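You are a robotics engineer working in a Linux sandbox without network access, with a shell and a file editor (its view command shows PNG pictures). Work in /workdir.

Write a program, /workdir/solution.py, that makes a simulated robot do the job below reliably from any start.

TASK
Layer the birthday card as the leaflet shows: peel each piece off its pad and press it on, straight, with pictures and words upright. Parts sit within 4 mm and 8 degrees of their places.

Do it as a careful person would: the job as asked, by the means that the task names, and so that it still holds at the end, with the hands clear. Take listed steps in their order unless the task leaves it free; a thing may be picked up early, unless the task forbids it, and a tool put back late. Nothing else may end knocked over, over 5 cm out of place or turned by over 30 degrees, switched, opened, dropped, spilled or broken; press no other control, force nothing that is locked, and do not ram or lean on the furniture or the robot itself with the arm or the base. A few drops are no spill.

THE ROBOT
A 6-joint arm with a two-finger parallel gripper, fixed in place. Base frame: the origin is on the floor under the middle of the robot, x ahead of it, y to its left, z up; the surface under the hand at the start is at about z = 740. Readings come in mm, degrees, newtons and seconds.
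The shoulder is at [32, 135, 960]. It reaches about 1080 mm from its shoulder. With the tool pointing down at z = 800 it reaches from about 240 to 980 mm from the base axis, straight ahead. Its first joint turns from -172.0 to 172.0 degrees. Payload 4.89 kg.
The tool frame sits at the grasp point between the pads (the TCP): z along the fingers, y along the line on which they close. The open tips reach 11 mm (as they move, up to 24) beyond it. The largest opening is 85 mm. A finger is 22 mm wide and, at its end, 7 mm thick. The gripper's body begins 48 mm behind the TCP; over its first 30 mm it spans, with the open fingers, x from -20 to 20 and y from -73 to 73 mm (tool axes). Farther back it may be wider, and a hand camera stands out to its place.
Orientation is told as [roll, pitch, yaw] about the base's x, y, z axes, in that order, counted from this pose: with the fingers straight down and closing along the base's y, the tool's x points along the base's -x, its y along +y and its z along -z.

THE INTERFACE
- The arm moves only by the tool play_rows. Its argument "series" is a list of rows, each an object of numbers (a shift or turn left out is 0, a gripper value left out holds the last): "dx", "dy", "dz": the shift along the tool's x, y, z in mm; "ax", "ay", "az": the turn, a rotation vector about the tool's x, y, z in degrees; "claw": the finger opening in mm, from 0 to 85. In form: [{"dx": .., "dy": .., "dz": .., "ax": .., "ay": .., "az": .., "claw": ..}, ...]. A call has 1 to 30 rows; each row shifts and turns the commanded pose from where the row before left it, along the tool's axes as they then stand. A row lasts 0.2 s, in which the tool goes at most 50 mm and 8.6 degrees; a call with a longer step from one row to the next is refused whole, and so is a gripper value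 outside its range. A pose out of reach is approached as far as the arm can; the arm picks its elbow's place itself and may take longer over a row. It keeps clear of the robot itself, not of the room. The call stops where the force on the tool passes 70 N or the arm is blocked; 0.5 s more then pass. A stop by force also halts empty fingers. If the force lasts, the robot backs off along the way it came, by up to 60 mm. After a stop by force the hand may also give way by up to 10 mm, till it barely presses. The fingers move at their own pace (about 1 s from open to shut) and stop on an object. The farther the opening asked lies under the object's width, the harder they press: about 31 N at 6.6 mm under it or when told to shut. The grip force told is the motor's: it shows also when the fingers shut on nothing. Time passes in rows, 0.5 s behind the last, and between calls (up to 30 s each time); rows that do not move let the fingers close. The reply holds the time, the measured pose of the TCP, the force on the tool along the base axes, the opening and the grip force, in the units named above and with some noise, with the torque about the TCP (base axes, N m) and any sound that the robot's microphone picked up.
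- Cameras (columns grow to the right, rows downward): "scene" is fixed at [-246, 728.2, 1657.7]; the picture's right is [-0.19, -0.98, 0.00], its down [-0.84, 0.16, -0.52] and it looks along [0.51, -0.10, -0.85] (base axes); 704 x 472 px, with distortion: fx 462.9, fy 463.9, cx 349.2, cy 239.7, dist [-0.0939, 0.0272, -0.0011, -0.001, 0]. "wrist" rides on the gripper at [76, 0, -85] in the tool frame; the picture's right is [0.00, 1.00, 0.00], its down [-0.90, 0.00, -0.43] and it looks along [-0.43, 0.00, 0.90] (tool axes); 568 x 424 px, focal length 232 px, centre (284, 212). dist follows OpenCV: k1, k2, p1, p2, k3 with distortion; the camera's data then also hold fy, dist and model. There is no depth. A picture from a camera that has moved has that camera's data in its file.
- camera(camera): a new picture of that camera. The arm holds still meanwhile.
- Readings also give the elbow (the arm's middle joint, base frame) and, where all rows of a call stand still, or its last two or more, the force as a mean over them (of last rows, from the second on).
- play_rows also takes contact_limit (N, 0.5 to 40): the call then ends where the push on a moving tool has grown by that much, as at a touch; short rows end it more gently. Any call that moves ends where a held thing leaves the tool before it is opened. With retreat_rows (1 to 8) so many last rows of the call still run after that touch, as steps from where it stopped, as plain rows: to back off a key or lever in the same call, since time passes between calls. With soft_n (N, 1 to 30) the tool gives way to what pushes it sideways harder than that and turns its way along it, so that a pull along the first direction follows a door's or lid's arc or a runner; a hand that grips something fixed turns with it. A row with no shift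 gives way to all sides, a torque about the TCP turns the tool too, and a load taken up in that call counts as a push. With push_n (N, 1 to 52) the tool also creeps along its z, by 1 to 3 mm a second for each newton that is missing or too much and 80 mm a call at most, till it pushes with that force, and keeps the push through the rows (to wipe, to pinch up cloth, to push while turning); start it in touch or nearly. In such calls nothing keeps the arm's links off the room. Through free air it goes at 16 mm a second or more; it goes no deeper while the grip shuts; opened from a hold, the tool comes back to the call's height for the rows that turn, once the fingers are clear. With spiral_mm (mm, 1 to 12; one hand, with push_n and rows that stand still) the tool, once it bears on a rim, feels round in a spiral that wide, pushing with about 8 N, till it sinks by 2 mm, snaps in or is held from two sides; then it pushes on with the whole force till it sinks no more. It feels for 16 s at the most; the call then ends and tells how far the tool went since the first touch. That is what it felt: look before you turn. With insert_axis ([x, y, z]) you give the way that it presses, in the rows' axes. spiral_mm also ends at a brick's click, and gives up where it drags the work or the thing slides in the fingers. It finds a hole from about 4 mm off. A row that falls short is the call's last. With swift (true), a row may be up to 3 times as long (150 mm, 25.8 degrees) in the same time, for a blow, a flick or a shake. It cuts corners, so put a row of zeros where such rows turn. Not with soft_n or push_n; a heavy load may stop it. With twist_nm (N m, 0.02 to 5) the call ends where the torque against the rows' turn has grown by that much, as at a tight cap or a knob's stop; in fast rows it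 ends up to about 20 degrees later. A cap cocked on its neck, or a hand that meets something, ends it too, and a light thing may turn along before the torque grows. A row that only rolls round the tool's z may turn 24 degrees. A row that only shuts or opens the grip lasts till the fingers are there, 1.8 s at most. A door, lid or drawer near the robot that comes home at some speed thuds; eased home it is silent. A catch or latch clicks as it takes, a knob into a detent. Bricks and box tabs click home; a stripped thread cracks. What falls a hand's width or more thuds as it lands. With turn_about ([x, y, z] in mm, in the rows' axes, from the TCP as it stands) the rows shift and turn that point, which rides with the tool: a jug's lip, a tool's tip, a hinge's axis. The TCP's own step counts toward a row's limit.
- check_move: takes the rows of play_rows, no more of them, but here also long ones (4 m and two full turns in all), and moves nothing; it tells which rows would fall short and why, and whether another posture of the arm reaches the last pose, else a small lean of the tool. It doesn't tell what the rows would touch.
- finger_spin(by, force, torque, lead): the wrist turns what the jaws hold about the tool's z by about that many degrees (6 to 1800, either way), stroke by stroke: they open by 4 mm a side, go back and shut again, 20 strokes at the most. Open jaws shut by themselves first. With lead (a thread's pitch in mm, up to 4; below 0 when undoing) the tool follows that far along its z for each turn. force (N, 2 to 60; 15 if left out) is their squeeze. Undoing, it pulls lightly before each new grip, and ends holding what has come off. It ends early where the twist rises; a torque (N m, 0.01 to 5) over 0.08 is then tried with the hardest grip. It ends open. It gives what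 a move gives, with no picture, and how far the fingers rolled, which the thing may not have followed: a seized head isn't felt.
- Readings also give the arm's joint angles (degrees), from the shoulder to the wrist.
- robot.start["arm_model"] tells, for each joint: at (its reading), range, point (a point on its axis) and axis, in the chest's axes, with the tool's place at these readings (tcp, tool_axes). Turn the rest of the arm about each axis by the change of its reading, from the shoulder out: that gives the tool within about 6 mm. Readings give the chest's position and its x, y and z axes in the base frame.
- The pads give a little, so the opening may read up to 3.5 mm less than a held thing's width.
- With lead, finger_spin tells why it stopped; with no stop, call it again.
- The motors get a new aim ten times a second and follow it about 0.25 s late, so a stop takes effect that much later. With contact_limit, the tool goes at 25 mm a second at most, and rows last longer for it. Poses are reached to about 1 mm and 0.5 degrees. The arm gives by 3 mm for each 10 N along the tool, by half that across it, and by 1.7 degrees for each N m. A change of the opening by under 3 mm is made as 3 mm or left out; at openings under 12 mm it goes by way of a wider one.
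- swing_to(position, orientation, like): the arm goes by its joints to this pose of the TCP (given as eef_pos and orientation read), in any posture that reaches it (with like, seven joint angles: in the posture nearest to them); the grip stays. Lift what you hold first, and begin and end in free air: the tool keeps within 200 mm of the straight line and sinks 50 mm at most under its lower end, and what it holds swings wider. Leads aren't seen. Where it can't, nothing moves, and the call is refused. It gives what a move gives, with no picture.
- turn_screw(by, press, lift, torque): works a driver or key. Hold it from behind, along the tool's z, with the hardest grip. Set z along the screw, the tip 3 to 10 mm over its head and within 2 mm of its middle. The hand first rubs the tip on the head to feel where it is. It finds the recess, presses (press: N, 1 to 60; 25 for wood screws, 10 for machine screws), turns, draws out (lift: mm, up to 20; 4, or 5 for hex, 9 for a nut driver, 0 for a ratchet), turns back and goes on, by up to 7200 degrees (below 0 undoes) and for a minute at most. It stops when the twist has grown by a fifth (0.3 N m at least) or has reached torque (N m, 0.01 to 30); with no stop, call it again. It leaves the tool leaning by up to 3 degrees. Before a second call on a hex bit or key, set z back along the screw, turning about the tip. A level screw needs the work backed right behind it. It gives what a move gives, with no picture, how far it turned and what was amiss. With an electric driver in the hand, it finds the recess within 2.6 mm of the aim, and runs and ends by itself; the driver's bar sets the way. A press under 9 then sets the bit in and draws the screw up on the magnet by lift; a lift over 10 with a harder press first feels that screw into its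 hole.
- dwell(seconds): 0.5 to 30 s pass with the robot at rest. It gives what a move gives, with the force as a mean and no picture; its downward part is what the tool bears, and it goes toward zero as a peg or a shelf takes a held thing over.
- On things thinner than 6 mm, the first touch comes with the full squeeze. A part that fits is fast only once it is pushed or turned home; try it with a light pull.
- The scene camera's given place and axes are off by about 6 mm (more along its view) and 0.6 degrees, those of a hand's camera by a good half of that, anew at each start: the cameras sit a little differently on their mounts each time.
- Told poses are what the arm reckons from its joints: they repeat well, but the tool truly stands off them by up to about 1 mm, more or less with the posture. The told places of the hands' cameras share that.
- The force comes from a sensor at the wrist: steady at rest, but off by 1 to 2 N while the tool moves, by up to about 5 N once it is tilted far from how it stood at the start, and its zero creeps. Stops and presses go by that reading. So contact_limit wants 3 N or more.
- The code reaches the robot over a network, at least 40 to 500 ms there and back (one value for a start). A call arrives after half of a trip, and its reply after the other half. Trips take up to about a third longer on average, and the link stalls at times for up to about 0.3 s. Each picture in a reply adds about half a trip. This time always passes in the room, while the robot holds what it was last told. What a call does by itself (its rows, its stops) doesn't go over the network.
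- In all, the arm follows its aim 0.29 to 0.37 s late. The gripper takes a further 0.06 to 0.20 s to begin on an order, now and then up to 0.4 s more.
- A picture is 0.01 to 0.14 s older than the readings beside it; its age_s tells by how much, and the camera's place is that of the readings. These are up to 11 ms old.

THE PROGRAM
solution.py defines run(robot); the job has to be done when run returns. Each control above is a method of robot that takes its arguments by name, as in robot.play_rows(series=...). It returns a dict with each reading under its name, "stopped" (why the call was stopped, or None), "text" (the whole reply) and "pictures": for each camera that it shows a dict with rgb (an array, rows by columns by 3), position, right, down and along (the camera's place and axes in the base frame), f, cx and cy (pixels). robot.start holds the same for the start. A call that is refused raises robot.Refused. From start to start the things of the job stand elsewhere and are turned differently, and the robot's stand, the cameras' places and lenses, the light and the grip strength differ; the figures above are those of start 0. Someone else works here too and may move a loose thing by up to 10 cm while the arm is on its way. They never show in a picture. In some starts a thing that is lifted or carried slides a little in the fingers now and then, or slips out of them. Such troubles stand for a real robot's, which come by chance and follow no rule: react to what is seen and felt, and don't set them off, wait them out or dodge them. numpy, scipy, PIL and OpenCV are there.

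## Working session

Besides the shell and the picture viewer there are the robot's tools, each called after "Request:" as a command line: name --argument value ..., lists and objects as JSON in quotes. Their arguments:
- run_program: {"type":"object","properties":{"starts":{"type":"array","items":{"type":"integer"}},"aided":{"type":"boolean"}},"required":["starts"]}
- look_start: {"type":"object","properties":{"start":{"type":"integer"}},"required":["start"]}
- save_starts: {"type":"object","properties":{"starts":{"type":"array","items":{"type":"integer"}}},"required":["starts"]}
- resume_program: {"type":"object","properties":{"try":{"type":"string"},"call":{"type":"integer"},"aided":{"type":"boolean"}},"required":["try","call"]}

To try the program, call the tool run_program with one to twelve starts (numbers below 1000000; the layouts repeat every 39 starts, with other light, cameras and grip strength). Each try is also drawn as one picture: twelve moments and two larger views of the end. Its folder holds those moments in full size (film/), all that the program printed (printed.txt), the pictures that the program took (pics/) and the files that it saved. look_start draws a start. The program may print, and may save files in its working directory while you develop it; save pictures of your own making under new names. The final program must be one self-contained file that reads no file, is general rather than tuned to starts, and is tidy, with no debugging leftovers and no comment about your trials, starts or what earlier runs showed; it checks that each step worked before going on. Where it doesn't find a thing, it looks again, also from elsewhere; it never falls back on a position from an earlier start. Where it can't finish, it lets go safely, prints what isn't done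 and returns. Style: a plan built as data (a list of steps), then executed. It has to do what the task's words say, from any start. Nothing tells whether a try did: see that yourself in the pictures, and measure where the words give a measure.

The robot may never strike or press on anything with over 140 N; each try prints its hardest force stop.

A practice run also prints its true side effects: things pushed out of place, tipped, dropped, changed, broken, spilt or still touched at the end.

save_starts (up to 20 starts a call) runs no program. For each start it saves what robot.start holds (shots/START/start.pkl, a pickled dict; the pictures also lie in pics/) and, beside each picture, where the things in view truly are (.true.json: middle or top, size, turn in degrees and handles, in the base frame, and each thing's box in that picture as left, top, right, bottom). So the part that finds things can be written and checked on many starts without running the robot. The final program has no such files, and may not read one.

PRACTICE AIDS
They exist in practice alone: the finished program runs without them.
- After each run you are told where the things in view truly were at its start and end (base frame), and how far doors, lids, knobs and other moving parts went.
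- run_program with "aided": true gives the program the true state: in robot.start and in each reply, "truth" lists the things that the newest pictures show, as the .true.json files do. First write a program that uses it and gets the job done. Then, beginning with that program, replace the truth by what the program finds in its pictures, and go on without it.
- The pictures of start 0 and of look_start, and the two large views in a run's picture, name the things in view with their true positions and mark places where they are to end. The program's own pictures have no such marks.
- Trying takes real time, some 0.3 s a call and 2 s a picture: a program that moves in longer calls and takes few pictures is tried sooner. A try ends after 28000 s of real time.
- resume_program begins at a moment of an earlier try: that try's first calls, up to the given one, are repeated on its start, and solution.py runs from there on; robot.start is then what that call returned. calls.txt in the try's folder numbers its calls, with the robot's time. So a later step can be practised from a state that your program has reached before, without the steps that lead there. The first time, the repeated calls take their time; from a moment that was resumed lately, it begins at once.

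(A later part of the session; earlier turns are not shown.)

```bash
cd /workdir && cp tmp/final4.py solution.py && md5sum solution.py && sed -n 1,520p solution.py
```

```text
8c71cc70e6382fb3ea416f54f783e056  solution.py
"""Layers the birthday card: peels each piece off its pad, lays it in its place and presses it on."""
from collections import Counter
from collections.abc import Callable
from copy import copy
from dataclasses import dataclass, replace
from enum import IntEnum
from functools import cached_property
from itertools import product

import cv2
import numpy as np
from scipy.optimize import least_squares, linprog
from scipy.spatial.transform import Rotation

# The kit. Lengths are in mm; x runs to the card's right and y to its top.

TABLE_Z = 740.0
CARD_SIZE, PLATE_SIZE, BOARD_SIZE = (178.0, 127.0), (226.0, 175.0), (784.0, 314.0)
BOARD_MIDDLE = (0.0, 55.0)
STOP_SPANS = ((200.0, 60.0), (60.0, 149.0))
# Levels, counted from the card's face.
PAD_TOP, PLATE_TOP, BOARD_TOP, TABLE_TOP = 3.0, -2.0, -6.0, -21.0
PAD_SHARE, CARD_PLAY = 0.6, 3.0
# A leaning hand has room to pick up near the first of these places and to let go at the second.
TURNING_SPOT, BARE_SPOT = (175.0, 0.0), (340.0, 35.0)

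WHITE, BLACK, TABLE_GREY, BOARD_GREEN = (200, 198, 195), (32, 32, 32), (175, 175, 175), (72, 90, 84)


def box(width, height, x=0.0, y=0.0):
    return np.array([(1, 1), (-1, 1), (-1, -1), (1, -1)]) * [width / 2, height / 2] + [x, y]


def disc(radius, x=0.0, y=0.0):
    angles = np.radians(np.arange(0, 360, 15))
    return radius * np.c_[np.cos(angles), np.sin(angles)] + [x, y]


def mirrored(right_half):
    return np.r_[right_half, np.multiply(right_half, [-1, 1])[::-1]]


@dataclass(frozen=True)
class Grip:
    """Fingers closing along a piece's y, turned by turn; shift moves them along their width."""
    turn: float
    width: float
    shift: float = 0.0


@dataclass(frozen=True, eq=False)
class Kind:
    """How a piece looks from above and how it is handled.

    marks: patches of other colours, each an outline and a colour.
    fill: the share of the outline's size that the colour fills; the rest is a border.
    face: how high the outline lies above the underside.
    depth: how far the fingertips go below the underside.
    leeway: the share of its size by which a grip may be off-centre. The first grip is preferred.
    back: the same piece lying face down.
    """
    name: str
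    outline: np.ndarray
    colour: tuple
    grips: tuple
    marks: tuple = ()
    fill: float = 1.0
    symmetry: float = 360.0
    height: float = 4.0
    face: float = 4.0
    depth: float = 2.5
    leeway: float = 0.52
    back: "Kind" = None

    @property
    def size(self):
        return np.ptp(self.outline, axis=0)

    @property
    def radius(self):
        return np.linalg.norm(self.outline, axis=1).max()

    def cover(self):
        """Points all over the piece."""
        return np.concatenate([share * rim(self.outline, 80)[0] for share in np.linspace(0, 0.96, 9)])


WINGS = mirrored([(0.5, -6), (2.5, -10.5), (5, -12.7), (8.3, -13), (11.8, -11), (13, -6.4), (12, -1),
                  (15, 4), (16.2, 9.3), (15.3, 12.2), (12.3, 13), (6.8, 10.8), (0.5, 4)])
MUG_OUTLINE = np.array([(-10.6, -18.7), (-2.5, -19.6), (7, -18.5), (10, -13), (17.5, -8), (20.2, -2),
                        (18.7, 4.4), (13.7, 6.6), (10.6, 12), (9.4, 18.5), (-3, 19.6), (-14.4, 17.2),
                        (-20.2, 13.5), (-17.5, 7), (-19, 2), (-14.4, -3.8)])
CUP = np.array([(-12.7, -1), (-10, -17.7), (5.6, -17.5), (6.5, 0.6)])

MAT = Kind("floral mat", box(50, 56), (191, 187, 185), (Grip(0, 56), Grip(90, 50)), symmetry=180)
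TILE = Kind("dandelion tile", box(42, 48), (130, 153, 129), (Grip(0, 48), Grip(90, 42)),
            marks=((disc(9, 6.5, 12.5), (137, 139, 102)), (disc(7, -10, 3.7), (137, 139, 102))))
PURPLE = Kind("purple butterfly", WINGS, (131, 109, 144), (Grip(0, 26), Grip(90, 32, 3)),
              fill=0.92, leeway=0.15)
YELLOW = replace(PURPLE, name="yellow butterfly", colour=(180, 162, 68))
MUG = Kind("mug", MUG_OUTLINE, (187, 189, 186), (Grip(0, 39), Grip(90, 39)),
           marks=((CUP, (33, 30, 24)), (box(18, 8, 0, 5), (190, 165, 158))), depth=4.6, leeway=0.15)
FOIL = Kind("foil strip", box(116, 26), (134, 121, 83), (Grip(0, 26),), symmetry=180)
WORDS = Kind("sentiment strip", box(108, 19), (37, 37, 36), (Grip(0, 19),),
             marks=((box(84, 7, 0, 3.8), (76, 72, 56)),))
LOOPS = mirrored([(3.5, -4.3), (16, -7.7), (19.3, -6.5), (19.3, 6.5), (16, 7.7), (3.5, 4.3)])
BOW_BACK = Kind("bow", LOOPS, (55, 109, 105), (Grip(90, 39, 2.5), Grip(0, 13)),
                symmetry=180, height=7.5, face=6.0, depth=1.0, leeway=0.3)
BOW = replace(BOW_BACK, face=4.5, back=BOW_BACK)
ROSE_BACK = Kind("rose", disc(9.2), (88, 114, 78), tuple(Grip(turn, 19.5) for turn in (0, 90, 45, 135)),
                 symmetry=0, height=9.0, face=9.0, depth=1.0, leeway=0.42)
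ROSE = replace(ROSE_BACK, outline=disc(9.5), colour=(145, 72, 67), face=4.0, back=ROSE_BACK)
PETALS, FIRST_PETAL = 5, 35.0

# The leaflet's steps: the piece, the middle of its place on the card and the level it lies on.
LEAFLET = [
    (MAT, 56, 12, 0), (MAT, 0, 12, 0), (MAT, -56, 12, 0),
    (TILE, 56, 12, 4), (TILE, 0, 12, 4), (TILE, -56, 12, 4),
    (PURPLE, -56, 6, 8), (MUG, 0, 12, 8), (YELLOW, 56, 6, 8),
    (FOIL, 0, -41, 0), (WORDS, 0, -41, 4),
    (BOW, 0, 52, 0), (ROSE, -73, -41, 0), (ROSE, 73, -41, 0),
]


# Geometry.

UP = np.array([0.0, 0.0, 1.0])


class Trouble(Exception):
    """A step that cannot be carried out."""


def turn(axis, degrees):
    return Rotation.from_rotvec(np.radians(degrees) * np.asarray(axis, float)).as_matrix()


def wrap(angle, period=360.0):
    return (angle + period / 2) % period - period / 2


def spatial(points):
    """Gives flat points a height of zero."""
    points = np.asarray(points, float)
    return points if points.shape[-1] == 3 else np.concatenate([points, 0 * points[..., :1]], -1)


@dataclass(frozen=True)
class Pose:
    """The middle of a thing's face, its turn about the vertical, then its tilt as a rotation vector."""
    at: np.ndarray
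    yaw: float = 0.0
    tilt: tuple = (0.0, 0.0, 0.0)

    @cached_property
    def axes(self):
        return turn(self.tilt, 1.0) @ turn(UP, self.yaw)

    @property
    def slope(self):
        return np.linalg.norm(self.tilt)

    def world(self, points):
        return self.at + spatial(points) @ self.axes.T

    def local(self, points):
        return (np.asarray(points) - self.at) @ self.axes


def rim(outline, count):
    """Evenly spaced points on a counter-clockwise outline, and their outward normals."""
    corners = np.asarray(outline, float)
    sides = np.roll(corners, -1, 0) - corners
    lengths = np.linalg.norm(sides, axis=1)
    ends = np.cumsum(lengths)
    way = (np.arange(count) + 0.5) * ends[-1] / count
    side = np.searchsorted(ends, way)
    along = sides[side] / lengths[side, None]
    points = corners[side] + along * (way - ends[side] + lengths[side])[:, None]
    return points, along[:, ::-1] * [1, -1]


def lattice(half_x, half_y, step):
    """Rows by columns of flat points about the origin."""
    xs, ys = (np.arange(-(half // step), half // step + 1) * step for half in (half_x, half_y))
    return np.stack(np.meshgrid(xs, ys), -1)


def within(points, size):
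    """Which points lie over a rectangle of this size about the origin."""
    return (np.abs(points[..., :2]) <= np.divide(size, 2)).all(-1)


def distance(a, b):
    """How far two points lie apart as seen from above."""
    return float(np.linalg.norm(np.subtract(a[:2], b[:2])))


# Pictures.

FINGER_ROW = 232
CARD_RIM = rim(box(*CARD_SIZE), 160)
TONE_FLOOR = 12
TONE_MIX = np.float32([[1 / 3, 1 / 3, 1 / 3], [1, -1, 0], [0.5, 0.5, -1]])


class View:
    """A picture as brightness, redness and yellowness on a log scale, with its camera's data."""

    def __init__(self, picture, on_wrist):
        self.picture = picture
        self.mount, self.gain = np.zeros(6), np.ones(3)
        self.last_row = FINGER_ROW if on_wrist else picture["rgb"].shape[0] - 2
        self.tones = tones(cv2.GaussianBlur(picture["rgb"].astype(np.float32), (0, 0), 0.6))

    def camera(self):
        """The camera's place and axes, corrected by the error of its mount."""
        axes = np.array([self.picture[key] for key in ("right", "down", "along")], float).T
        place = self.picture["position"] + axes @ self.mount[:3]
        return place, axes @ turn(self.mount[3:], 1.0)

    def pixels(self, points):
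        place, axes = self.camera()
        ray = (points - place) @ axes
        flat = ray[..., :2] / np.maximum(ray[..., 2:], 1.0)
        k1, k2 = self.picture.get("dist", (0.0, 0.0))[:2]
        if k1 or k2:
            r2 = np.minimum((flat ** 2).sum(-1, keepdims=True), 1.5)
            flat = flat * (1 + k1 * r2 + k2 * r2 ** 2)
        f = self.picture["f"]
        return flat * [f, self.picture.get("fy", f)] + [self.picture["cx"], self.picture["cy"]]

    def points(self, pixels, z):
        """Where the wrist camera's rays through these pixels meet the level z."""
        place, axes = self.camera()
        flat = (pixels - [self.picture["cx"], self.picture["cy"]]) / self.picture["f"]
        rays = (spatial(flat) + UP) @ axes.T
        return place + rays * (z - place[2]) / rays[:, 2:]

    def sample(self, points):
        """The tones at points of the room, and which of those points are in clear view."""
        pixels = self.pixels(points).astype(np.float32)
        seen = (pixels >= 1).all(-1) & (pixels <= [self.tones.shape[1] - 2, self.last_row]).all(-1)
        rows = np.resize(pixels, (-(-seen.size // 4096), 4096, 2))
        found = cv2.remap(self.tones, rows, None, cv2.INTER_LINEAR, borderMode=cv2.BORDER_REPLICATE)
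        return found.reshape(-1, 3)[:seen.size].reshape(*seen.shape, 3), seen

    def balance(self, card):
        """Finds the gain of each colour, going by the green of the board."""
        points = lattice(*np.divide(BOARD_SIZE, 2) - 10, 6.0) + BOARD_MIDDLE
        found, seen = self.sample(card.world(points[~within(points, PLATE_SIZE)]) + BOARD_TOP * UP)
        found = found[seen]
        if len(found) > 30:
            greener = found[found[:, 1] <= np.percentile(found[:, 1], 70)]
            logs = np.linalg.solve(TONE_MIX, np.median(greener, axis=0))
            self.gain = (np.exp(logs) - TONE_FLOOR) / BOARD_GREEN

    def washes_out(self, kind):
        """Whether the picture is too bright to tell a pale piece from the card."""
        colour = self.gain * kind.colour
        return not kind.marks and colour.min() > 190 and colour.max() > 245


def tones(rgb):
    return np.log(np.asarray(rgb, np.float32) + TONE_FLOOR) @ TONE_MIX.T


def board_drawing(points):
    """The tones of the bare board at flat points about the card's middle."""
    drawing = np.empty((*points.shape[:-1], 3), np.float32)
    drawing[:] = tones(TABLE_GREY)
    for middle, size, colour in ((BOARD_MIDDLE, BOARD_SIZE, BOARD_GREEN),
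                                 (0.0, PLATE_SIZE, BLACK), (0.0, CARD_SIZE, WHITE)):
        drawing[within(points - middle, size)] = tones(colour)
    return drawing


def find_board(view):
    """The card's rough pose, from the best match of the whole board anywhere in reach, or None."""
    step, level = 8.0, TABLE_Z - TABLE_TOP
    room, patch = spatial(lattice(1500, 1500, step)) + level * UP, lattice(500, 500, step)
    image, seen = view.sample(room)
    seen, margin = seen.astype(np.float32), len(patch) // 2
    best, found = 0.4, None

    def total(values, kernel):
        return cv2.matchTemplate(values, kernel, cv2.TM_CCORR)

    for yaw in np.arange(-180.0, 180.0, 5.0):
        points = patch @ turn(UP, yaw)[:2, :2]
        mask = within(points - BOARD_MIDDLE, np.add(BOARD_SIZE, 64)).astype(np.float32)
        drawing = board_drawing(points)
        count, score = np.maximum(total(seen, mask), 1.0), 0.0
        for channel in (0, 1):
            a, b = image[..., channel], drawing[..., channel]
            sum_a, sum_b = total(a * seen, mask), total(seen, b * mask)
            spread_a = total(a * a * seen, mask) - sum_a ** 2 / count
            spread_b = total(seen, b * b * mask) - sum_b ** 2 / count
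            shared = total(a * seen, b * mask) - sum_a * sum_b / count
            score += shared / np.sqrt(np.maximum(spread_a, 2.0) * np.maximum(spread_b, 2.0)) / 2
        score *= np.minimum(1.0, count / (0.6 * mask.sum()))
        row, column = np.unravel_index(score.argmax(), score.shape)
        if score[row, column] > best:
            best, found = score[row, column], Pose(room[row + margin, column + margin], yaw)
    return found


def rim_in_view(view, card):
    points, normals = CARD_RIM
    return view.sample(card.world(points + 3 * normals))[1]


def card_edges(view, card, span):
    """Where white steps to dark within span of the card's rim: pixels, rim points and normals."""
    points, normals = CARD_RIM
    step = 0.25
    ways = np.arange(-span - 2.5, span + 2.5, step)
    found, seen = view.sample(card.world(points[:, None] + normals[:, None] * ways[:, None]))
    taps = np.arange(-10, 11)
    kernel = -np.sign(taps) * np.exp(-(taps / 6.0) ** 2)
    fall = cv2.filter2D(np.exp(found[..., 0]), -1, kernel[None] / kernel[:10].sum())
    fall = fall[:, 10:-10] * seen[:, :-20] * seen[:, 20:]
    peak = fall.argmax(1)
    clear = rim_in_view(view, card) & (fall.max(1) > 35) & (peak > 0) & (peak < fall.shape[1] - 1)
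    edges = card.world(points + normals * ways[10 + peak, None])
    return view.pixels(edges[clear]), points[clear], normals[clear]


def edge_gaps(view, card, edges):
    """How far the edges seen lie outside the card's rim; a side that faces the camera adds to it."""
    pixels, points, normals = edges
    eye = card.local(view.camera()[0])
    facing = np.maximum(((eye[:2] - points) * normals).sum(1), 0) / eye[2]
    gaps = ((card.local(view.points(pixels, card.at[2]))[:, :2] - points) * normals).sum(1)
    return gaps + facing * PLATE_TOP / 2


def fit_card(views, card, spans=(6.0, 2.5), doubts=(5.0, 5.0, 3.0)):
    """The card's pose from its edges near where they are expected, or None.

    doubts tells how far x, y and the turn may be off. With seven more, for the height and for the
    shift and tilt of the camera's mount, those are fitted too, and the views keep that mount.
    """
    mount, x = views[0].mount, np.zeros(len(doubts))

    def moved(x):
        x = np.r_[x, np.zeros(10 - len(x))]
        for view in views:
            view.mount = mount + x[4:]
        return Pose(card.at + x[[0, 1, 3]], card.yaw + x[2])

    def gaps(x):
        pose = moved(x)
        return np.concatenate([edge_gaps(view, pose, seen) for view, seen in zip(views, edges)])

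    for span in spans:
        due = sum(np.abs(CARD_RIM[1][rim_in_view(view, moved(x))]).sum(0) for view in views)
        edges = [card_edges(view, moved(x), span) for view in views]
        x = least_squares(lambda x: np.r_[gaps(x), x / doubts], x,
                          loss="soft_l1", f_scale=0.2 * span).x
    sound = np.abs(gaps(x)) < 0.6 * spans[-1]
    found = np.abs(np.concatenate([normals for _, _, normals in edges])[sound]).sum(0)
    enough = sound.sum() >= max(25 * len(views), 0.7 * len(sound)) and (found >= 0.5 * due - 5).all()
    return moved(x) if enough else None


def features(view, points, kind, step):
    """Per pixel: the likeness to each of a kind's colours, then two numbers for an edge's way."""
    image, seen = view.sample(points)
    soft, layers = cv2.GaussianBlur(image, (0, 0), max(0.3, 0.6 / step)), []
    for colour in (kind.colour, *(colour for _, colour in kind.marks)):
        tone = tones(np.minimum(view.gain * colour, 255))
        slack = [0.45, 0.05, 0.07] + np.array([0, 0.2, 0.3]) * np.hypot(*tones(colour)[1:])
        layers.append(np.exp(-0.5 * (((soft - tone) / slack) ** 2).sum(-1)))
    sharp = cv2.GaussianBlur(image * np.float32([1, 2, 1.5]), (0, 0), 0.8)
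    gy, gx = np.gradient(sharp, axis=(0, 1))
    slope = gx + 1j * gy
    strongest = cv2.dilate((np.abs(slope) ** 2).sum(-1), np.ones((5, 5)))
    way = (slope ** 2).sum(-1) / (strongest + 0.02 ** 2)
    layers += [cv2.GaussianBlur(part, (0, 0), 0.7) for part in (way.real, way.imag)]
    return [(layer * seen).astype(np.float32) for layer in layers]


def stencil(kind, yaw, step):
    """The weights that features have for a piece turned by yaw."""
    half = int((kind.radius + 4) / step) + 1
    spin = turn(UP, yaw)[:2, :2].T
    regions = np.zeros((2 * half + 1, 2 * half + 1), np.uint8)
    shapes = (kind.fill * kind.outline, *(shape for shape, _ in kind.marks))
    for index, shape in enumerate(shapes):
        corners = np.round((shape @ spin / step + half) * 16).astype(np.int32)
        cv2.fillPoly(regions, [corners], index + 1, shift=4)
    inside = regions > 0
    around = cv2.dilate(regions, np.ones((2 * round(3 / step) + 1,) * 2)).astype(bool) & ~inside
    layers = [0.55 * (regions == index + 1) / inside.sum() for index in range(len(shapes))]
    layers[0] -= 0.25 * around / around.sum()
    points, normals = rim(shapes[0], 400)
    columns, rows = np.round(points @ spin / step + half).astype(int).T
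    way = (normals @ spin @ [1, 1j]) ** 2
    for weights in (way.real, way.imag):
        layers.append(np.zeros(regions.shape))
        np.add.at(layers[-1], (rows, columns), 0.65 * weights / len(points))
    return [layer.astype(np.float32) for layer in layers]


def match(view, kind, near, span, yaws, step, taken=()):
    """The score and pose of a kind's best match within span of a pose, away from taken places."""
    half = int((kind.radius + 4) / step) + 1
    points = near.world(lattice(*np.add(span, half * step), step))
    layers = features(view, points, kind, step)
    points = points[half:-half, half:-half]
    free = np.ones(points.shape[:2], bool)
    for place in taken:
        free &= np.linalg.norm((points - place)[..., :2], axis=-1) > 0.65 * kind.size.max()
    best = (0.0, near)
    for yaw in yaws:
        score = free * sum(cv2.matchTemplate(layer, weights, cv2.TM_CCORR)
                           for layer, weights in zip(layers, stencil(kind, yaw, step)))
        peak = np.unravel_index(score.argmax(), score.shape)
        if score[peak] > best[0]:
            best = (float(score[peak]), Pose(points[peak], near.yaw + yaw, near.tilt))
    return best


def spot(view, kind, near, span, swing=180.0, taken=()):
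    """Matches a kind coarsely, turned by up to swing either way, and then finely.

    A match right at the expected pose wins unless another is clearly better.
    """
    def yaws(limit, step):
        notch = np.degrees(step / kind.radius)
        count = int(min(limit, kind.symmetry / 2) / notch)
        return notch * np.arange(-count, count + 1)

    def refined(pose):
        return match(view, kind, pose, (2.5, 2.5), yaws(np.degrees(2.6 / kind.radius), 0.5), 0.5, taken)

    expected = refined(near)
    other = refined(match(view, kind, near, span, yaws(swing, 2.5), 1.5, taken)[1])
    lead = min(0.05, 0.01 * distance(other[1].at, expected[1].at))
    return other if other[0] > expected[0] + lead else expected


def petal_turn(view, pose):
    """How far a rose is turned from a pose, to the nearest of its like petals."""
    ring = rim(disc(1), 96)[0]
    redness = view.sample(pose.world(np.arange(7, 12, 0.25)[:, None, None] * ring))[0][..., 1]
    wave = np.clip(redness, *np.percentile(redness, [10, 90])) * (ring @ [1, 1j]) ** PETALS
    return wrap(np.degrees(np.angle(wave.sum())) / PETALS - FIRST_PETAL, 360 / PETALS)


def bulk_level(views, kind, near):
    """The height at which the views' rays through the middle of a strongly coloured piece meet."""
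    points, hue = near.world(lattice(*kind.size / 2 + 8, 0.5)), tones(kind.colour)[1:]
    across, eyes = [], []
    for view in views:
        found = view.sample(points)[0][..., 1:] - tones(view.gain * 100)[1:]
        coloured = points[found @ hue > 0.55 * hue @ hue]
        if not len(coloured):
            raise Trouble("it doesn't lie in its place")
        eye = view.camera()[0]
        ray = coloured.mean(0) - eye
        across.append(np.eye(3) - np.outer(ray, ray) / (ray @ ray))
        eyes.append(across[-1] @ eye)
    return np.linalg.solve(sum(across), sum(eyes))[2]


# The arm.

FINGERS_DOWN = np.diag([-1.0, 1.0, -1.0])
CAMERA_IN_TOOL = np.array([76.0, 0.0, -86.0])
FINGER_WIDTH, FINGER_THICKNESS, SQUEEZE = 22.0, 7.0, 3.0
SURE_REACH = 800.0
TOUCH_FORCE, PRESS_FORCE, FIRM_GRIP, PUSH_FORCE, STRIP_FORCE = 5.0, 7.0, 12.0, 12.0, 30.0
GIVE_PER_NEWTON = 0.42


def tip_reach(opening):
    """How far the fingertips stand beyond the TCP; they swing on links as they open."""
    return np.sqrt(57.15 ** 2 - (opening / 2 - 6) ** 2) - 33.5


class Arm:
    """Moves the tool in base coordinates; at and axes follow the pose that is commanded."""

    def __init__(self, robot):
        self.robot, self.reading, self.holding = robot, robot.start, False
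        self.at, self.axes = self.measured()

    def measured(self):
        spin = Rotation.from_euler("xyz", self.reading["orientation"], degrees=True)
        return np.array(self.reading["eef_pos"], float), spin.as_matrix() @ FINGERS_DOWN

    def rows(self, at, axes, step, twist):
        spin = Rotation.from_matrix(self.axes.T @ axes).as_rotvec(degrees=True)
        count = int(max(np.linalg.norm(at - self.at) / step, np.linalg.norm(spin) / twist)) + 1
        shifts = [(at - self.at) @ self.axes @ turn(spin, i / count) for i in range(count)]
        return [dict(zip(("dx", "dy", "dz", "ax", "ay", "az"), (np.r_[shift, spin] / count).tolist()))
                for shift in shifts]

    def reaches(self, at, axes):
        """Whether the arm reaches a pose with a little to spare."""
        if np.hypot(*at[:2]) < SURE_REACH:
            return True
        rows = self.rows(at * [1.012, 1.012, 1.0], axes, 2000.0, 360.0)
        return "would fall short" not in self.robot.check_move(series=rows)

    def move(self, at, axes=None, step=40.0, claw=None, rest=0, limit=None):
        """Goes straight to a pose. Returns whether a touch of limit newtons ended the way early."""
        at, axes = np.array(at, float), self.axes if axes is None else axes
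        options = {} if limit is None else {"contact_limit": limit}
        for _ in range(3):
            rows = self.rows(at, axes, step, 8.0) + [{"dz": 0.0}] * rest
            if claw is not None:
                rows = [{**row, "claw": float(claw)} for row in rows]
            for first in range(0, len(rows), 30):
                self.reading = self.robot.play_rows(series=rows[first:first + 30], **options)
                if self.reading["stopped"]:
                    break
            why, (real_at, real_axes) = self.reading["stopped"], self.measured()
```

```bash
cd /workdir && sed -n 520,1000p tmp/final4.py
```

```text
            why, (real_at, real_axes) = self.reading["stopped"], self.measured()
            if not why:
                self.at, self.axes = at, axes
                if abs(self.push()) < 2.5:
                    lag = Rotation.from_matrix(axes.T @ real_axes).as_rotvec(degrees=True)
                    self.at, self.axes = (at + real_at) / 2, axes @ turn(lag, 0.3)
                return False
            if limit is not None and "left the tool" not in why:
                way = at - self.at
                self.at = self.at + way * (way @ (real_at - self.at)) / max(way @ way, 1e-6)
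                return True
            self.at, self.axes = real_at, real_axes
            if "left the tool" not in why:
                break
            if self.holding:
                self.holding = False
                raise Trouble("it slipped out of the fingers")
        raise Trouble(f"the arm was stopped: {why}")

    def lift(self, by, **options):
        return self.move(self.at + by * UP, **options)

    def settle(self, at):
        """Makes up for what the tool still lacks of a place in free air."""
        for _ in range(3):
            lack = at - self.measured()[0]
            if not 0.5 < np.linalg.norm(lack) < 4.0:
                return
            aim = self.at + lack
            self.move(aim, rest=1)
            self.at = aim

    def approach(self, at):
        """Sinks to a place that should be free. Returns how far above it something stopped the tool."""
        if not all(self.move(at, step=2.5, limit=TOUCH_FORCE + 1) for _ in range(2)):
            self.settle(at)
        return self.measured()[0][2] - at[2]

    def feel(self, level):
        """Sinks to a touch that is due at this height of the TCP. Returns how far above it that was."""
        before = np.inf
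        for _ in range(5):
            touched = self.move([*self.at[:2], level - 7.0], step=1.0, limit=TOUCH_FORCE)
            height = self.measured()[0][2]
            if not touched or height < level + 1.0 or before - height < 0.5:
                break
            before = height
        return height - level

    def push(self):
        return self.reading.get("mean force", self.reading["contact_force"])[2]

    def press(self, at):
        """Comes down on what should be felt at this place and pushes on it. Returns where it was felt."""
        self.move(at + 5 * UP, step=4.0, rest=3)
        idle = self.push()
        self.settle(np.r_[at[:2], self.measured()[0][2]])
        early = self.feel(at[2])
        if not -2.6 < early < 3.3:
            raise Trouble("it doesn't lie at the height of its layer")
        lack = PRESS_FORCE
        for _ in range(4):
            self.lift(-lack * GIVE_PER_NEWTON, step=1.0, rest=5)
            lack = PRESS_FORCE - (self.push() - idle)
            if lack < 2.0:
                return at + early * UP
        raise Trouble("it gave way under the press")

    def rub(self, touch):
        """Brings back what clings to a fingertip, and rubs it off where it was pressed."""
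        self.move(touch + 3 * UP, step=3.0)
        for side, height in ((0, -2), (2.5, -2), (-2.5, -2), (0.5, -2), (0, 4)):
            self.move(touch + side * self.axes[:, 0] + height * UP, step=1.0)

    def claw(self, *openings):
        for _ in range(2):
            self.reading = self.robot.play_rows(series=[{"claw": float(gap)} for gap in openings])
            if not self.reading["stopped"]:
                return
            self.at, self.axes = self.measured()

    def shut_on(self, width, deeper=0.0):
        """Grips something of this width firmly. If nothing is there, it tries so much deeper."""
        opening = self.reading["opening"]
        self.claw(width + 3, width - SQUEEZE)
        if not self.grips(FIRM_GRIP):
            self.claw(width - 2 * SQUEEZE)
        if deeper and not self.grips():
            self.claw(opening)
            self.approach(self.at - deeper * UP)
            self.shut_on(width)
        if not self.grips() or abs(self.reading["opening"] - width) > 5:
            raise Trouble("the fingers didn't close on it")

    def grips(self, force=4.0):
        return self.reading["grasp_force"] > force and self.reading["opening"] > 3.0


# The job.

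FOUND, CONFIRMED = 0.5, 0.42
CARRY_HEIGHT, TIP_GAP = 24.0, 1.2
LEANS, MAX_ROLL = (0, 8, -8, 16, -16, 24, -24, 32, -32), 20.0
RELEASE_GAP, PRESS_OPENING, PRESS_OFFSET, PUSH_RUN_UP = 5.0, 30.0, 4.0, 15.0
MAX_SHIFT, MAX_TURN, MAX_SLIDE = 3.2, 6.0, 4.5


class Stage(IntEnum):
    LOOSE = 0
    LAID = 1
    PRESSED = 2
    DONE = 3


@dataclass(eq=False)
class Part:
    """One piece: its place on the card, where and which way up it is now, and where its pad stands.

    layers are the parts that go on top of it. It is upset once it has fallen or may have been struck.
    """
    front: Kind
    place: np.ndarray
    layers: tuple = ()
    pose: Pose = None
    face_down: bool = False
    upset: bool = False
    taken_back: bool = False
    pad: Pose = None
    failed_holds: tuple = ()
    stage: Stage = Stage.LOOSE

    @property
    def riders(self):
        return [other for other in self.layers if other.stage > Stage.LOOSE]

    @property
    def kind(self):
        return self.front.back if self.face_down else self.front

    @property
    def looks(self):
        """Its kind, with the parts that have been laid on it drawn in."""
        marks = tuple((shape + (rider.place - self.place)[:2], colour) for rider in self.riders
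                      for shape, colour in ((rider.kind.outline, rider.kind.colour), *rider.kind.marks))
        return replace(self.kind, marks=self.kind.marks + marks) if marks else self.kind

    @property
    def sides(self):
        """The sides to look for: both, if it may have turned over and their colours tell."""
        front, back = self.front, self.front.back
        return [front, back] if self.pad and back and back.colour != front.colour else [self.looks]

    def __str__(self):
        return f"the {self.kind.name} for ({self.place[0]:.0f}, {self.place[1]:.0f})"


@dataclass(frozen=True)
class Hold:
    """The tool's pose in a piece's own frame, the piece's width there and the opening to get at it.

    spare is how much higher the fingertips could be and still grip.
    """
    at: np.ndarray
    axes: np.ndarray
    width: float
    opening: float
    spare: float

    def tool(self, at, axes):
        return at + axes @ self.at, axes @ self.axes

    def tips(self, at, axes, opening):
        """Points that the fingertips, and the shoulders behind them, sweep as they close on the piece."""
        reach = tip_reach(self.width)
        profile = [(y, reach) for y in np.linspace(self.width / 2 + 1, opening / 2 + FINGER_THICKNESS, 5)]
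        profile.append((opening / 2 + FINGER_THICKNESS + 5, reach - 5))
        points = [(x, side * y, z) for side in (-1, 1) for y, z in profile
                  for x in np.linspace(-0.5, 0.5, 5) * (FINGER_WIDTH + 3)]
        tool_at, tool_axes = self.tool(at, axes)
        return tool_at + np.array(points) @ tool_axes.T

    def levelled(self, pose):
        """This hold on a tilted piece, rolled about the lower edge toward level fingertips."""
        cross = np.degrees(np.arcsin((pose.axes @ self.axes)[2, 1]))
        roll = turn(self.axes[:, 0], np.clip(cross, -MAX_ROLL, MAX_ROLL))
        edge = self.at + self.axes @ [0, -np.sign(cross) * self.width / 2, self.at[2]]
        return replace(self, at=edge + roll @ (self.at - edge), axes=roll @ self.axes)


def holds(kind, leans):
    """Ways to hold a kind of piece, the plainest first. Leaning the tool extends the arm's reach."""
    slides = [side * share for share in (0.15, 0.3, 0.42, 0.52) if share <= kind.leeway for side in (1, -1)]
    spare = kind.depth + (kind.height - 3) / 3
    for lean, slide, room, grip, flip in product(leans, (0, *slides), (12.0, 6.0), kind.grips, (0, 180)):
        ahead = turn(UP, grip.turn)[:, 0]
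        axes = turn(UP, grip.turn + flip) @ turn([0, 1, 0], lean) @ FINGERS_DOWN
        slant = FINGER_WIDTH * np.sin(np.radians(abs(lean)))
        tips = ahead * (grip.shift + slide * abs(ahead[:2] @ kind.size))
        tips = tips - (kind.face + kind.depth - 0.4 * slant) * UP
        yield Hold(tips - axes[:, 2] * tip_reach(grip.width), axes, grip.width, grip.width + room,
                   spare - (0.15 if len(kind.outline) == 4 else 0.4) * slant)


class Job:
    """What is known about the kit, and the steps that a plan is made of."""

    def __init__(self, robot):
        self.robot, self.arm = robot, Arm(robot)
        self.parts = [Part(kind, np.array([x, y, level + kind.face])) for kind, x, y, level in LEAFLET]
        for part in self.parts:
            part.layers = tuple(other for other in self.parts
                                if other.place[2] > part.place[2] and distance(other.place, part.place) < 10)
        self.mount, self.struck = np.zeros(6), set()
        self.card = self.hold = None

    # What lies where.

    def place(self, part):
        return Pose(self.card.world(part.place), self.card.yaw)

    def twins(self, part):
        return [other.pose.at for other in self.parts
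                if other is not part and other.front is part.front and other.pose]

    def ground(self, points, part):
        """The height of whatever lies under these points, leaving out one part and its riders."""
        local = self.card.local(points)
        level = np.where(within(local - spatial(BOARD_MIDDLE), BOARD_SIZE), BOARD_TOP, TABLE_TOP)
        level[within(local, PLATE_SIZE)] = PLATE_TOP
        for size in (CARD_SIZE, *STOP_SPANS):
            level[within(local, size)] = 0.0
        level += self.card.at[2]
        for other in self.parts:
            kind, blocks = other.kind, []
            if other.pad:
                blocks.append((other.pad, PAD_SHARE * kind.size, self.card.at[2] + PAD_TOP))
            if other.pose and other not in (part, *part.riders):
                blocks.append((other.pose, kind.size, other.pose.at[2] - kind.face + kind.height))
            for pose, size, top in blocks:
                level = np.maximum(level, top * within(pose.local(points), size))
        return level

    def resting(self, part, side, pose):
        """The pose of a part, this side up, that has sunk from a pose as low as its ground lets it."""
        points = side.cover()
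        ground = self.ground(Pose(pose.at, pose.yaw).world(points), part)
        *rise, level = linprog(UP, -(spatial(points) + UP), -ground, bounds=(None, None)).x
        slope = np.hypot(*rise) + 1e-9
        hinge = turn(UP, pose.yaw - 90) @ spatial(rise) / slope
        tilt = hinge * np.degrees(np.arcsin(min(slope, 0.6)))
        return Pose(np.r_[pose.at[:2], level + side.face], pose.yaw, tuple(tilt))

    def on_card(self, part):
        return within(self.card.local(part.pose.world(part.kind.cover())), CARD_SIZE).any()

    def fits(self, part, pose):
        place = self.place(part)
        return distance(pose.at, place.at) <= MAX_SHIFT and abs(wrap(pose.yaw - place.yaw)) <= MAX_TURN

    def free_pads(self, part, kind=None):
        """The pads with no other part on them, or those of them that are made for one kind."""
        others = [other for other in self.parts if other.pose and other not in (part, *part.riders)]
        pads = [other.pad for other in self.parts if other.pad and kind in (None, other.front)]
        return [pad for pad in pads
                if all(distance(other.pose.at, pad.at) > other.kind.radius for other in others)]

    def on_pad(self, part):
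        return any(distance(part.pose.at, pad.at) < 5 for pad in self.free_pads(part))

    # Moving and looking.

    def wrist_turn(self, axes):
        """How far a tool's axes are turned from the middle of the wrist's range over this board."""
        ahead = -axes[:, 0] @ self.card.axes
        return abs(np.degrees(np.arctan2(ahead[0], ahead[1])))

    def travel(self, at, axes, **options):
        """Goes to a pose above the kit; a long turn passes through the middle of the wrist's range."""
        if self.card and axes[:, 0] @ self.arm.axes[:, 0] < -0.5:
            self.arm.move((at + self.arm.at) / 2, turn(UP, self.card.yaw + 90) @ FINGERS_DOWN, **options)
        self.arm.move(at, axes, rest=1, **options)

    def above(self, at, axes, opening):
        """The point over this one at which the fingertips clear the kit."""
        return np.r_[at[:2], self.card.at[2] + CARRY_HEIGHT + tip_reach(opening) + 40 * abs(axes[2, 1])]

    def rise(self):
        """Goes straight up until the fingertips clear the kit."""
        clear = self.above(self.arm.at, self.arm.axes, self.arm.reading["opening"])
        if clear[2] > self.arm.at[2] + 1.0:
            self.arm.move(clear, step=5.0, rest=1)

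    def view(self, camera="wrist"):
        view = View(self.robot.camera(camera=camera)["pictures"][camera], camera == "wrist")
        if camera == "wrist":
            view.mount = self.mount
        if self.card:
            view.balance(self.card)
        return view

    def look(self, point, yaw, height, claw=None):
        """A wrist picture of a point from this far above it; the tool leans if it is out of reach."""
        sideways = np.cross(point, UP) / np.hypot(*point[:2])
        for lean in (0, 10, 20, 30, 40):
            axes = turn(sideways, lean) @ turn(UP, yaw) @ FINGERS_DOWN
            at = point - axes @ (CAMERA_IN_TOOL + [-0.17 * height, 0, height])
            if self.arm.reaches(at, axes):
                self.travel(at, axes, claw=claw)
                return self.view()
        raise Trouble("the camera can't be brought over it")

    def recognise(self, view, kind, near, span, **limits):
        """Matches a kind in a close view; the turn of a level rose is told by its petals."""
        score, pose = spot(view, kind, near, (span, span), **limits)
        if kind is ROSE and pose.slope < 3:
            pose = Pose(pose.at, self.card.yaw + petal_turn(view, Pose(pose.at, self.card.yaw)))
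        return score, pose

    def between_fingers(self, view, part, near, shade):
        """Matches a part that shows between the fingers, which shade it."""
        view = copy(view)
        view.last_row, view.gain = view.tones.shape[0] - 2, view.gain * shade
        return self.recognise(view, part.looks, near, 20, swing=25)

    def in_hand(self):
        """Where the held piece is, going by the hold."""
        at, axes = self.arm.measured()
        axes = axes @ self.hold.axes.T
        return Pose(at - axes @ self.hold.at, np.degrees(np.arctan2(axes[1, 0], axes[0, 0])))

    def follow_card(self, view):
        """Updates the card's pose within its play. Returns whether it was there."""
        card = fit_card([view], self.card)
        there = card is not None and distance(card.at, self.card.at) < CARD_PLAY
        if there:
            self.card = card
        return there

    def card_guesses(self):
        """Where the card may be: where it was, then what the cameras show from about the start."""
        yield self.card
        yield find_board(self.view("scene"))
        start = np.r_[self.robot.start["eef_pos"][:2], TABLE_Z + 360]
        for bearing in (0, 25, 50):
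            spin = turn(UP, bearing * np.sign(start[0] - start[1]))
            self.travel(spin @ start, spin @ FINGERS_DOWN)
            yield find_board(self.view("scene"))
            yield find_board(self.view())

    def sightings(self, part, views):
        """The best match of a part in each view, the likeliest first."""
        found = []
        for view, side in product(views, part.sides):
            level = self.card.at[2] + PAD_TOP + part.front.face
            middle = view.points(np.array([[view.picture["cx"], 0.6 * FINGER_ROW]]), level)[0]
            height = view.camera()[0][2] - level
            found.append(spot(view, side, Pose(middle, self.card.yaw),
                              (0.8 * height, 0.48 * height), taken=self.twins(part)))
        return [pose for score, pose in sorted(found, key=lambda item: -item[0]) if score > 0.3]

    def board_views(self, stations, height):
        return [self.look(self.card.world(np.add(BOARD_MIDDLE, station)), self.card.yaw + 90, height, 85)
                for station in stations]

    def guesses(self, part):
        """Where a part may be: where it was last, then what ever wider searches turn up."""
        if part.pose:
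            yield part.pose
        self.find_card()
        if part.pose:
            yield part.pose
        yield from self.sightings(part, self.board_views([(-230, -10), (0, -10), (230, -10)], 300))
        stations = [(x, y) for y in (-120, 70) for x in (-300, -100, 100, 300)]
        yield from self.sightings(part, self.board_views(stations, 240))[:4]

    # The steps.

    def find_card(self):
        """Finds the board and its card. If they have been moved, all that lies on them went along."""
        for guess in filter(None, self.card_guesses()):
            view = self.look(guess.world([0, 35]), guess.yaw + 90, 380)
            rough = find_board(view)
            if rough and self.card:
                rough = Pose(np.r_[rough.at[:2], self.card.at[2]], rough.yaw)
            card = rough and fit_card([view], rough, (24, 12, 6), (30, 30, 10))
            if card:
                break
        else:
            raise Trouble("the card is nowhere to be seen")
        old, self.card = self.card, card
        if old and (distance(old.at, card.at) > CARD_PLAY or abs(wrap(card.yaw - old.yaw)) > 2):
            for part in self.parts:
                part.pose, part.pad = (
                    pose and Pose(card.world(old.local(pose.at)), pose.yaw + card.yaw - old.yaw)
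                    for pose in (part.pose, part.pad))

    def calibrate(self):
        """Finds how the wrist camera sits, from views of the card and a touch on it."""
        views = [self.look(self.card.world(aim), self.card.yaw + yaw, height) for aim, yaw, height in
                 (((0, 0), 180, 230), ((70, 0), 90, 180), ((-70, 0), 90, 180), ((0, 0), 0, 230))]
        mount_doubts = (10, 10, 20, 1, 1, 0.5)
        card = fit_card(views, self.card, (24, 12, 5, 2), (30, 30, 10, 0.02, *mount_doubts))
        if not card:
            raise Trouble("the views of the card don't agree")
        touch = card.at + tip_reach(30) * UP
        self.travel(touch + 25 * UP, card.axes @ FINGERS_DOWN, claw=30)
        self.arm.move(touch + 15 * UP, step=6.0)
        felt = Pose(card.at + self.arm.feel(touch[2]) * UP, card.yaw)
        self.rise()
        card = fit_card(views, felt, (8, 3, 1.5), (5, 5, 3, 0.02, *mount_doubts))
        if not card:
            raise Trouble("the card's height as felt doesn't agree with its views")
        self.card, self.mount = card, views[0].mount

    def survey(self):
        """Finds the pieces on their pads; of like pieces, the nearest to the card goes first."""
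        views = self.board_views([(230, -10), (0, -10), (-230, -10)], 300)
        for kind in dict.fromkeys(part.kind for part in self.parts):
            parts = [part for part in self.parts if part.kind is kind]
            for part in parts:
                part.pose = next(iter(self.sightings(part, views)), None)
            poses = sorted((part.pose for part in parts),
                           key=lambda pose: distance(pose.at, self.card.at) if pose else np.inf)
            for part, pose in zip(parts, poses):
                part.pose = part.pad = pose

    def locate(self, part):
        """Finds a part in a picture taken from straight above it."""
        first = part.kind.grips[0].turn
        for guess in self.guesses(part):
            for yaw in (first, 90 - first):
                guess = self.resting(part, part.kind, guess)
                aim = np.clip(self.card.local(guess.at), (-350, -130, 0), (350, 170, 20))
                view = self.look(self.card.world(aim), self.card.yaw + yaw, 170, 70)
                found = {side: self.make_out(view, part, side, guess) for side in part.sides}
                side = max(found, key=lambda side: found[side][0])
                score, pose = found[side]
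                if score < CONFIRMED:
                    break
                if score > FOUND and distance(pose.at, guess.at) < 15:
                    part.face_down = side is part.front.back
                    return self.note(part, pose)
                guess = pose
        raise Trouble("it is nowhere to be seen")

    def make_out(self, view, part, side, guess):
        """Matches a part's side near a guess, and again at the height and tilt that it must have there."""
        taken = self.twins(part)
        score, pose = self.recognise(view, side, Pose(guess.at, guess.yaw), 70, taken=taken)
        for _ in range(3):
            rest = self.resting(part, side, pose)
            if np.allclose(rest.at, pose.at, atol=0.7) and np.allclose(rest.tilt, pose.tilt, atol=3):
                break
            at = view.points(view.pixels(pose.at[None]), rest.at[2])[0]
            score, pose = self.recognise(view, side, replace(rest, at=at), 9, taken=taken)
        return score, pose

    def note(self, part, pose):
        """Records where a part lies, and which parts on the card it may have struck."""
        if not part.pose or distance(pose.at, part.pose.at) > 3:
            part.failed_holds = ()
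        part.pose = pose
        part.upset = part.upset or not part.pad or distance(pose.at, part.pad.at) > 4
        if not part.upset:
            part.pad = pose
        if not self.on_card(part):
            return self.reopen()
        self.over_card(part)
        if abs(pose.at[2] - self.place(part).at[2]) < 1 and not part.face_down and self.fits(part, pose):
            part.stage = Stage.LAID
        points = pose.world(part.kind.cover())
        for other in self.parts:
            if other.stage > Stage.LAID and within(other.pose.local(points), other.kind.size + 40).any():
                self.struck |= {other, *other.riders}

    def reopen(self):
        """Has the parts that may have been struck looked at and pressed again."""
        while self.struck:
            part = self.struck.pop()
            part.stage, part.upset = min(part.stage, Stage.LAID), True
```

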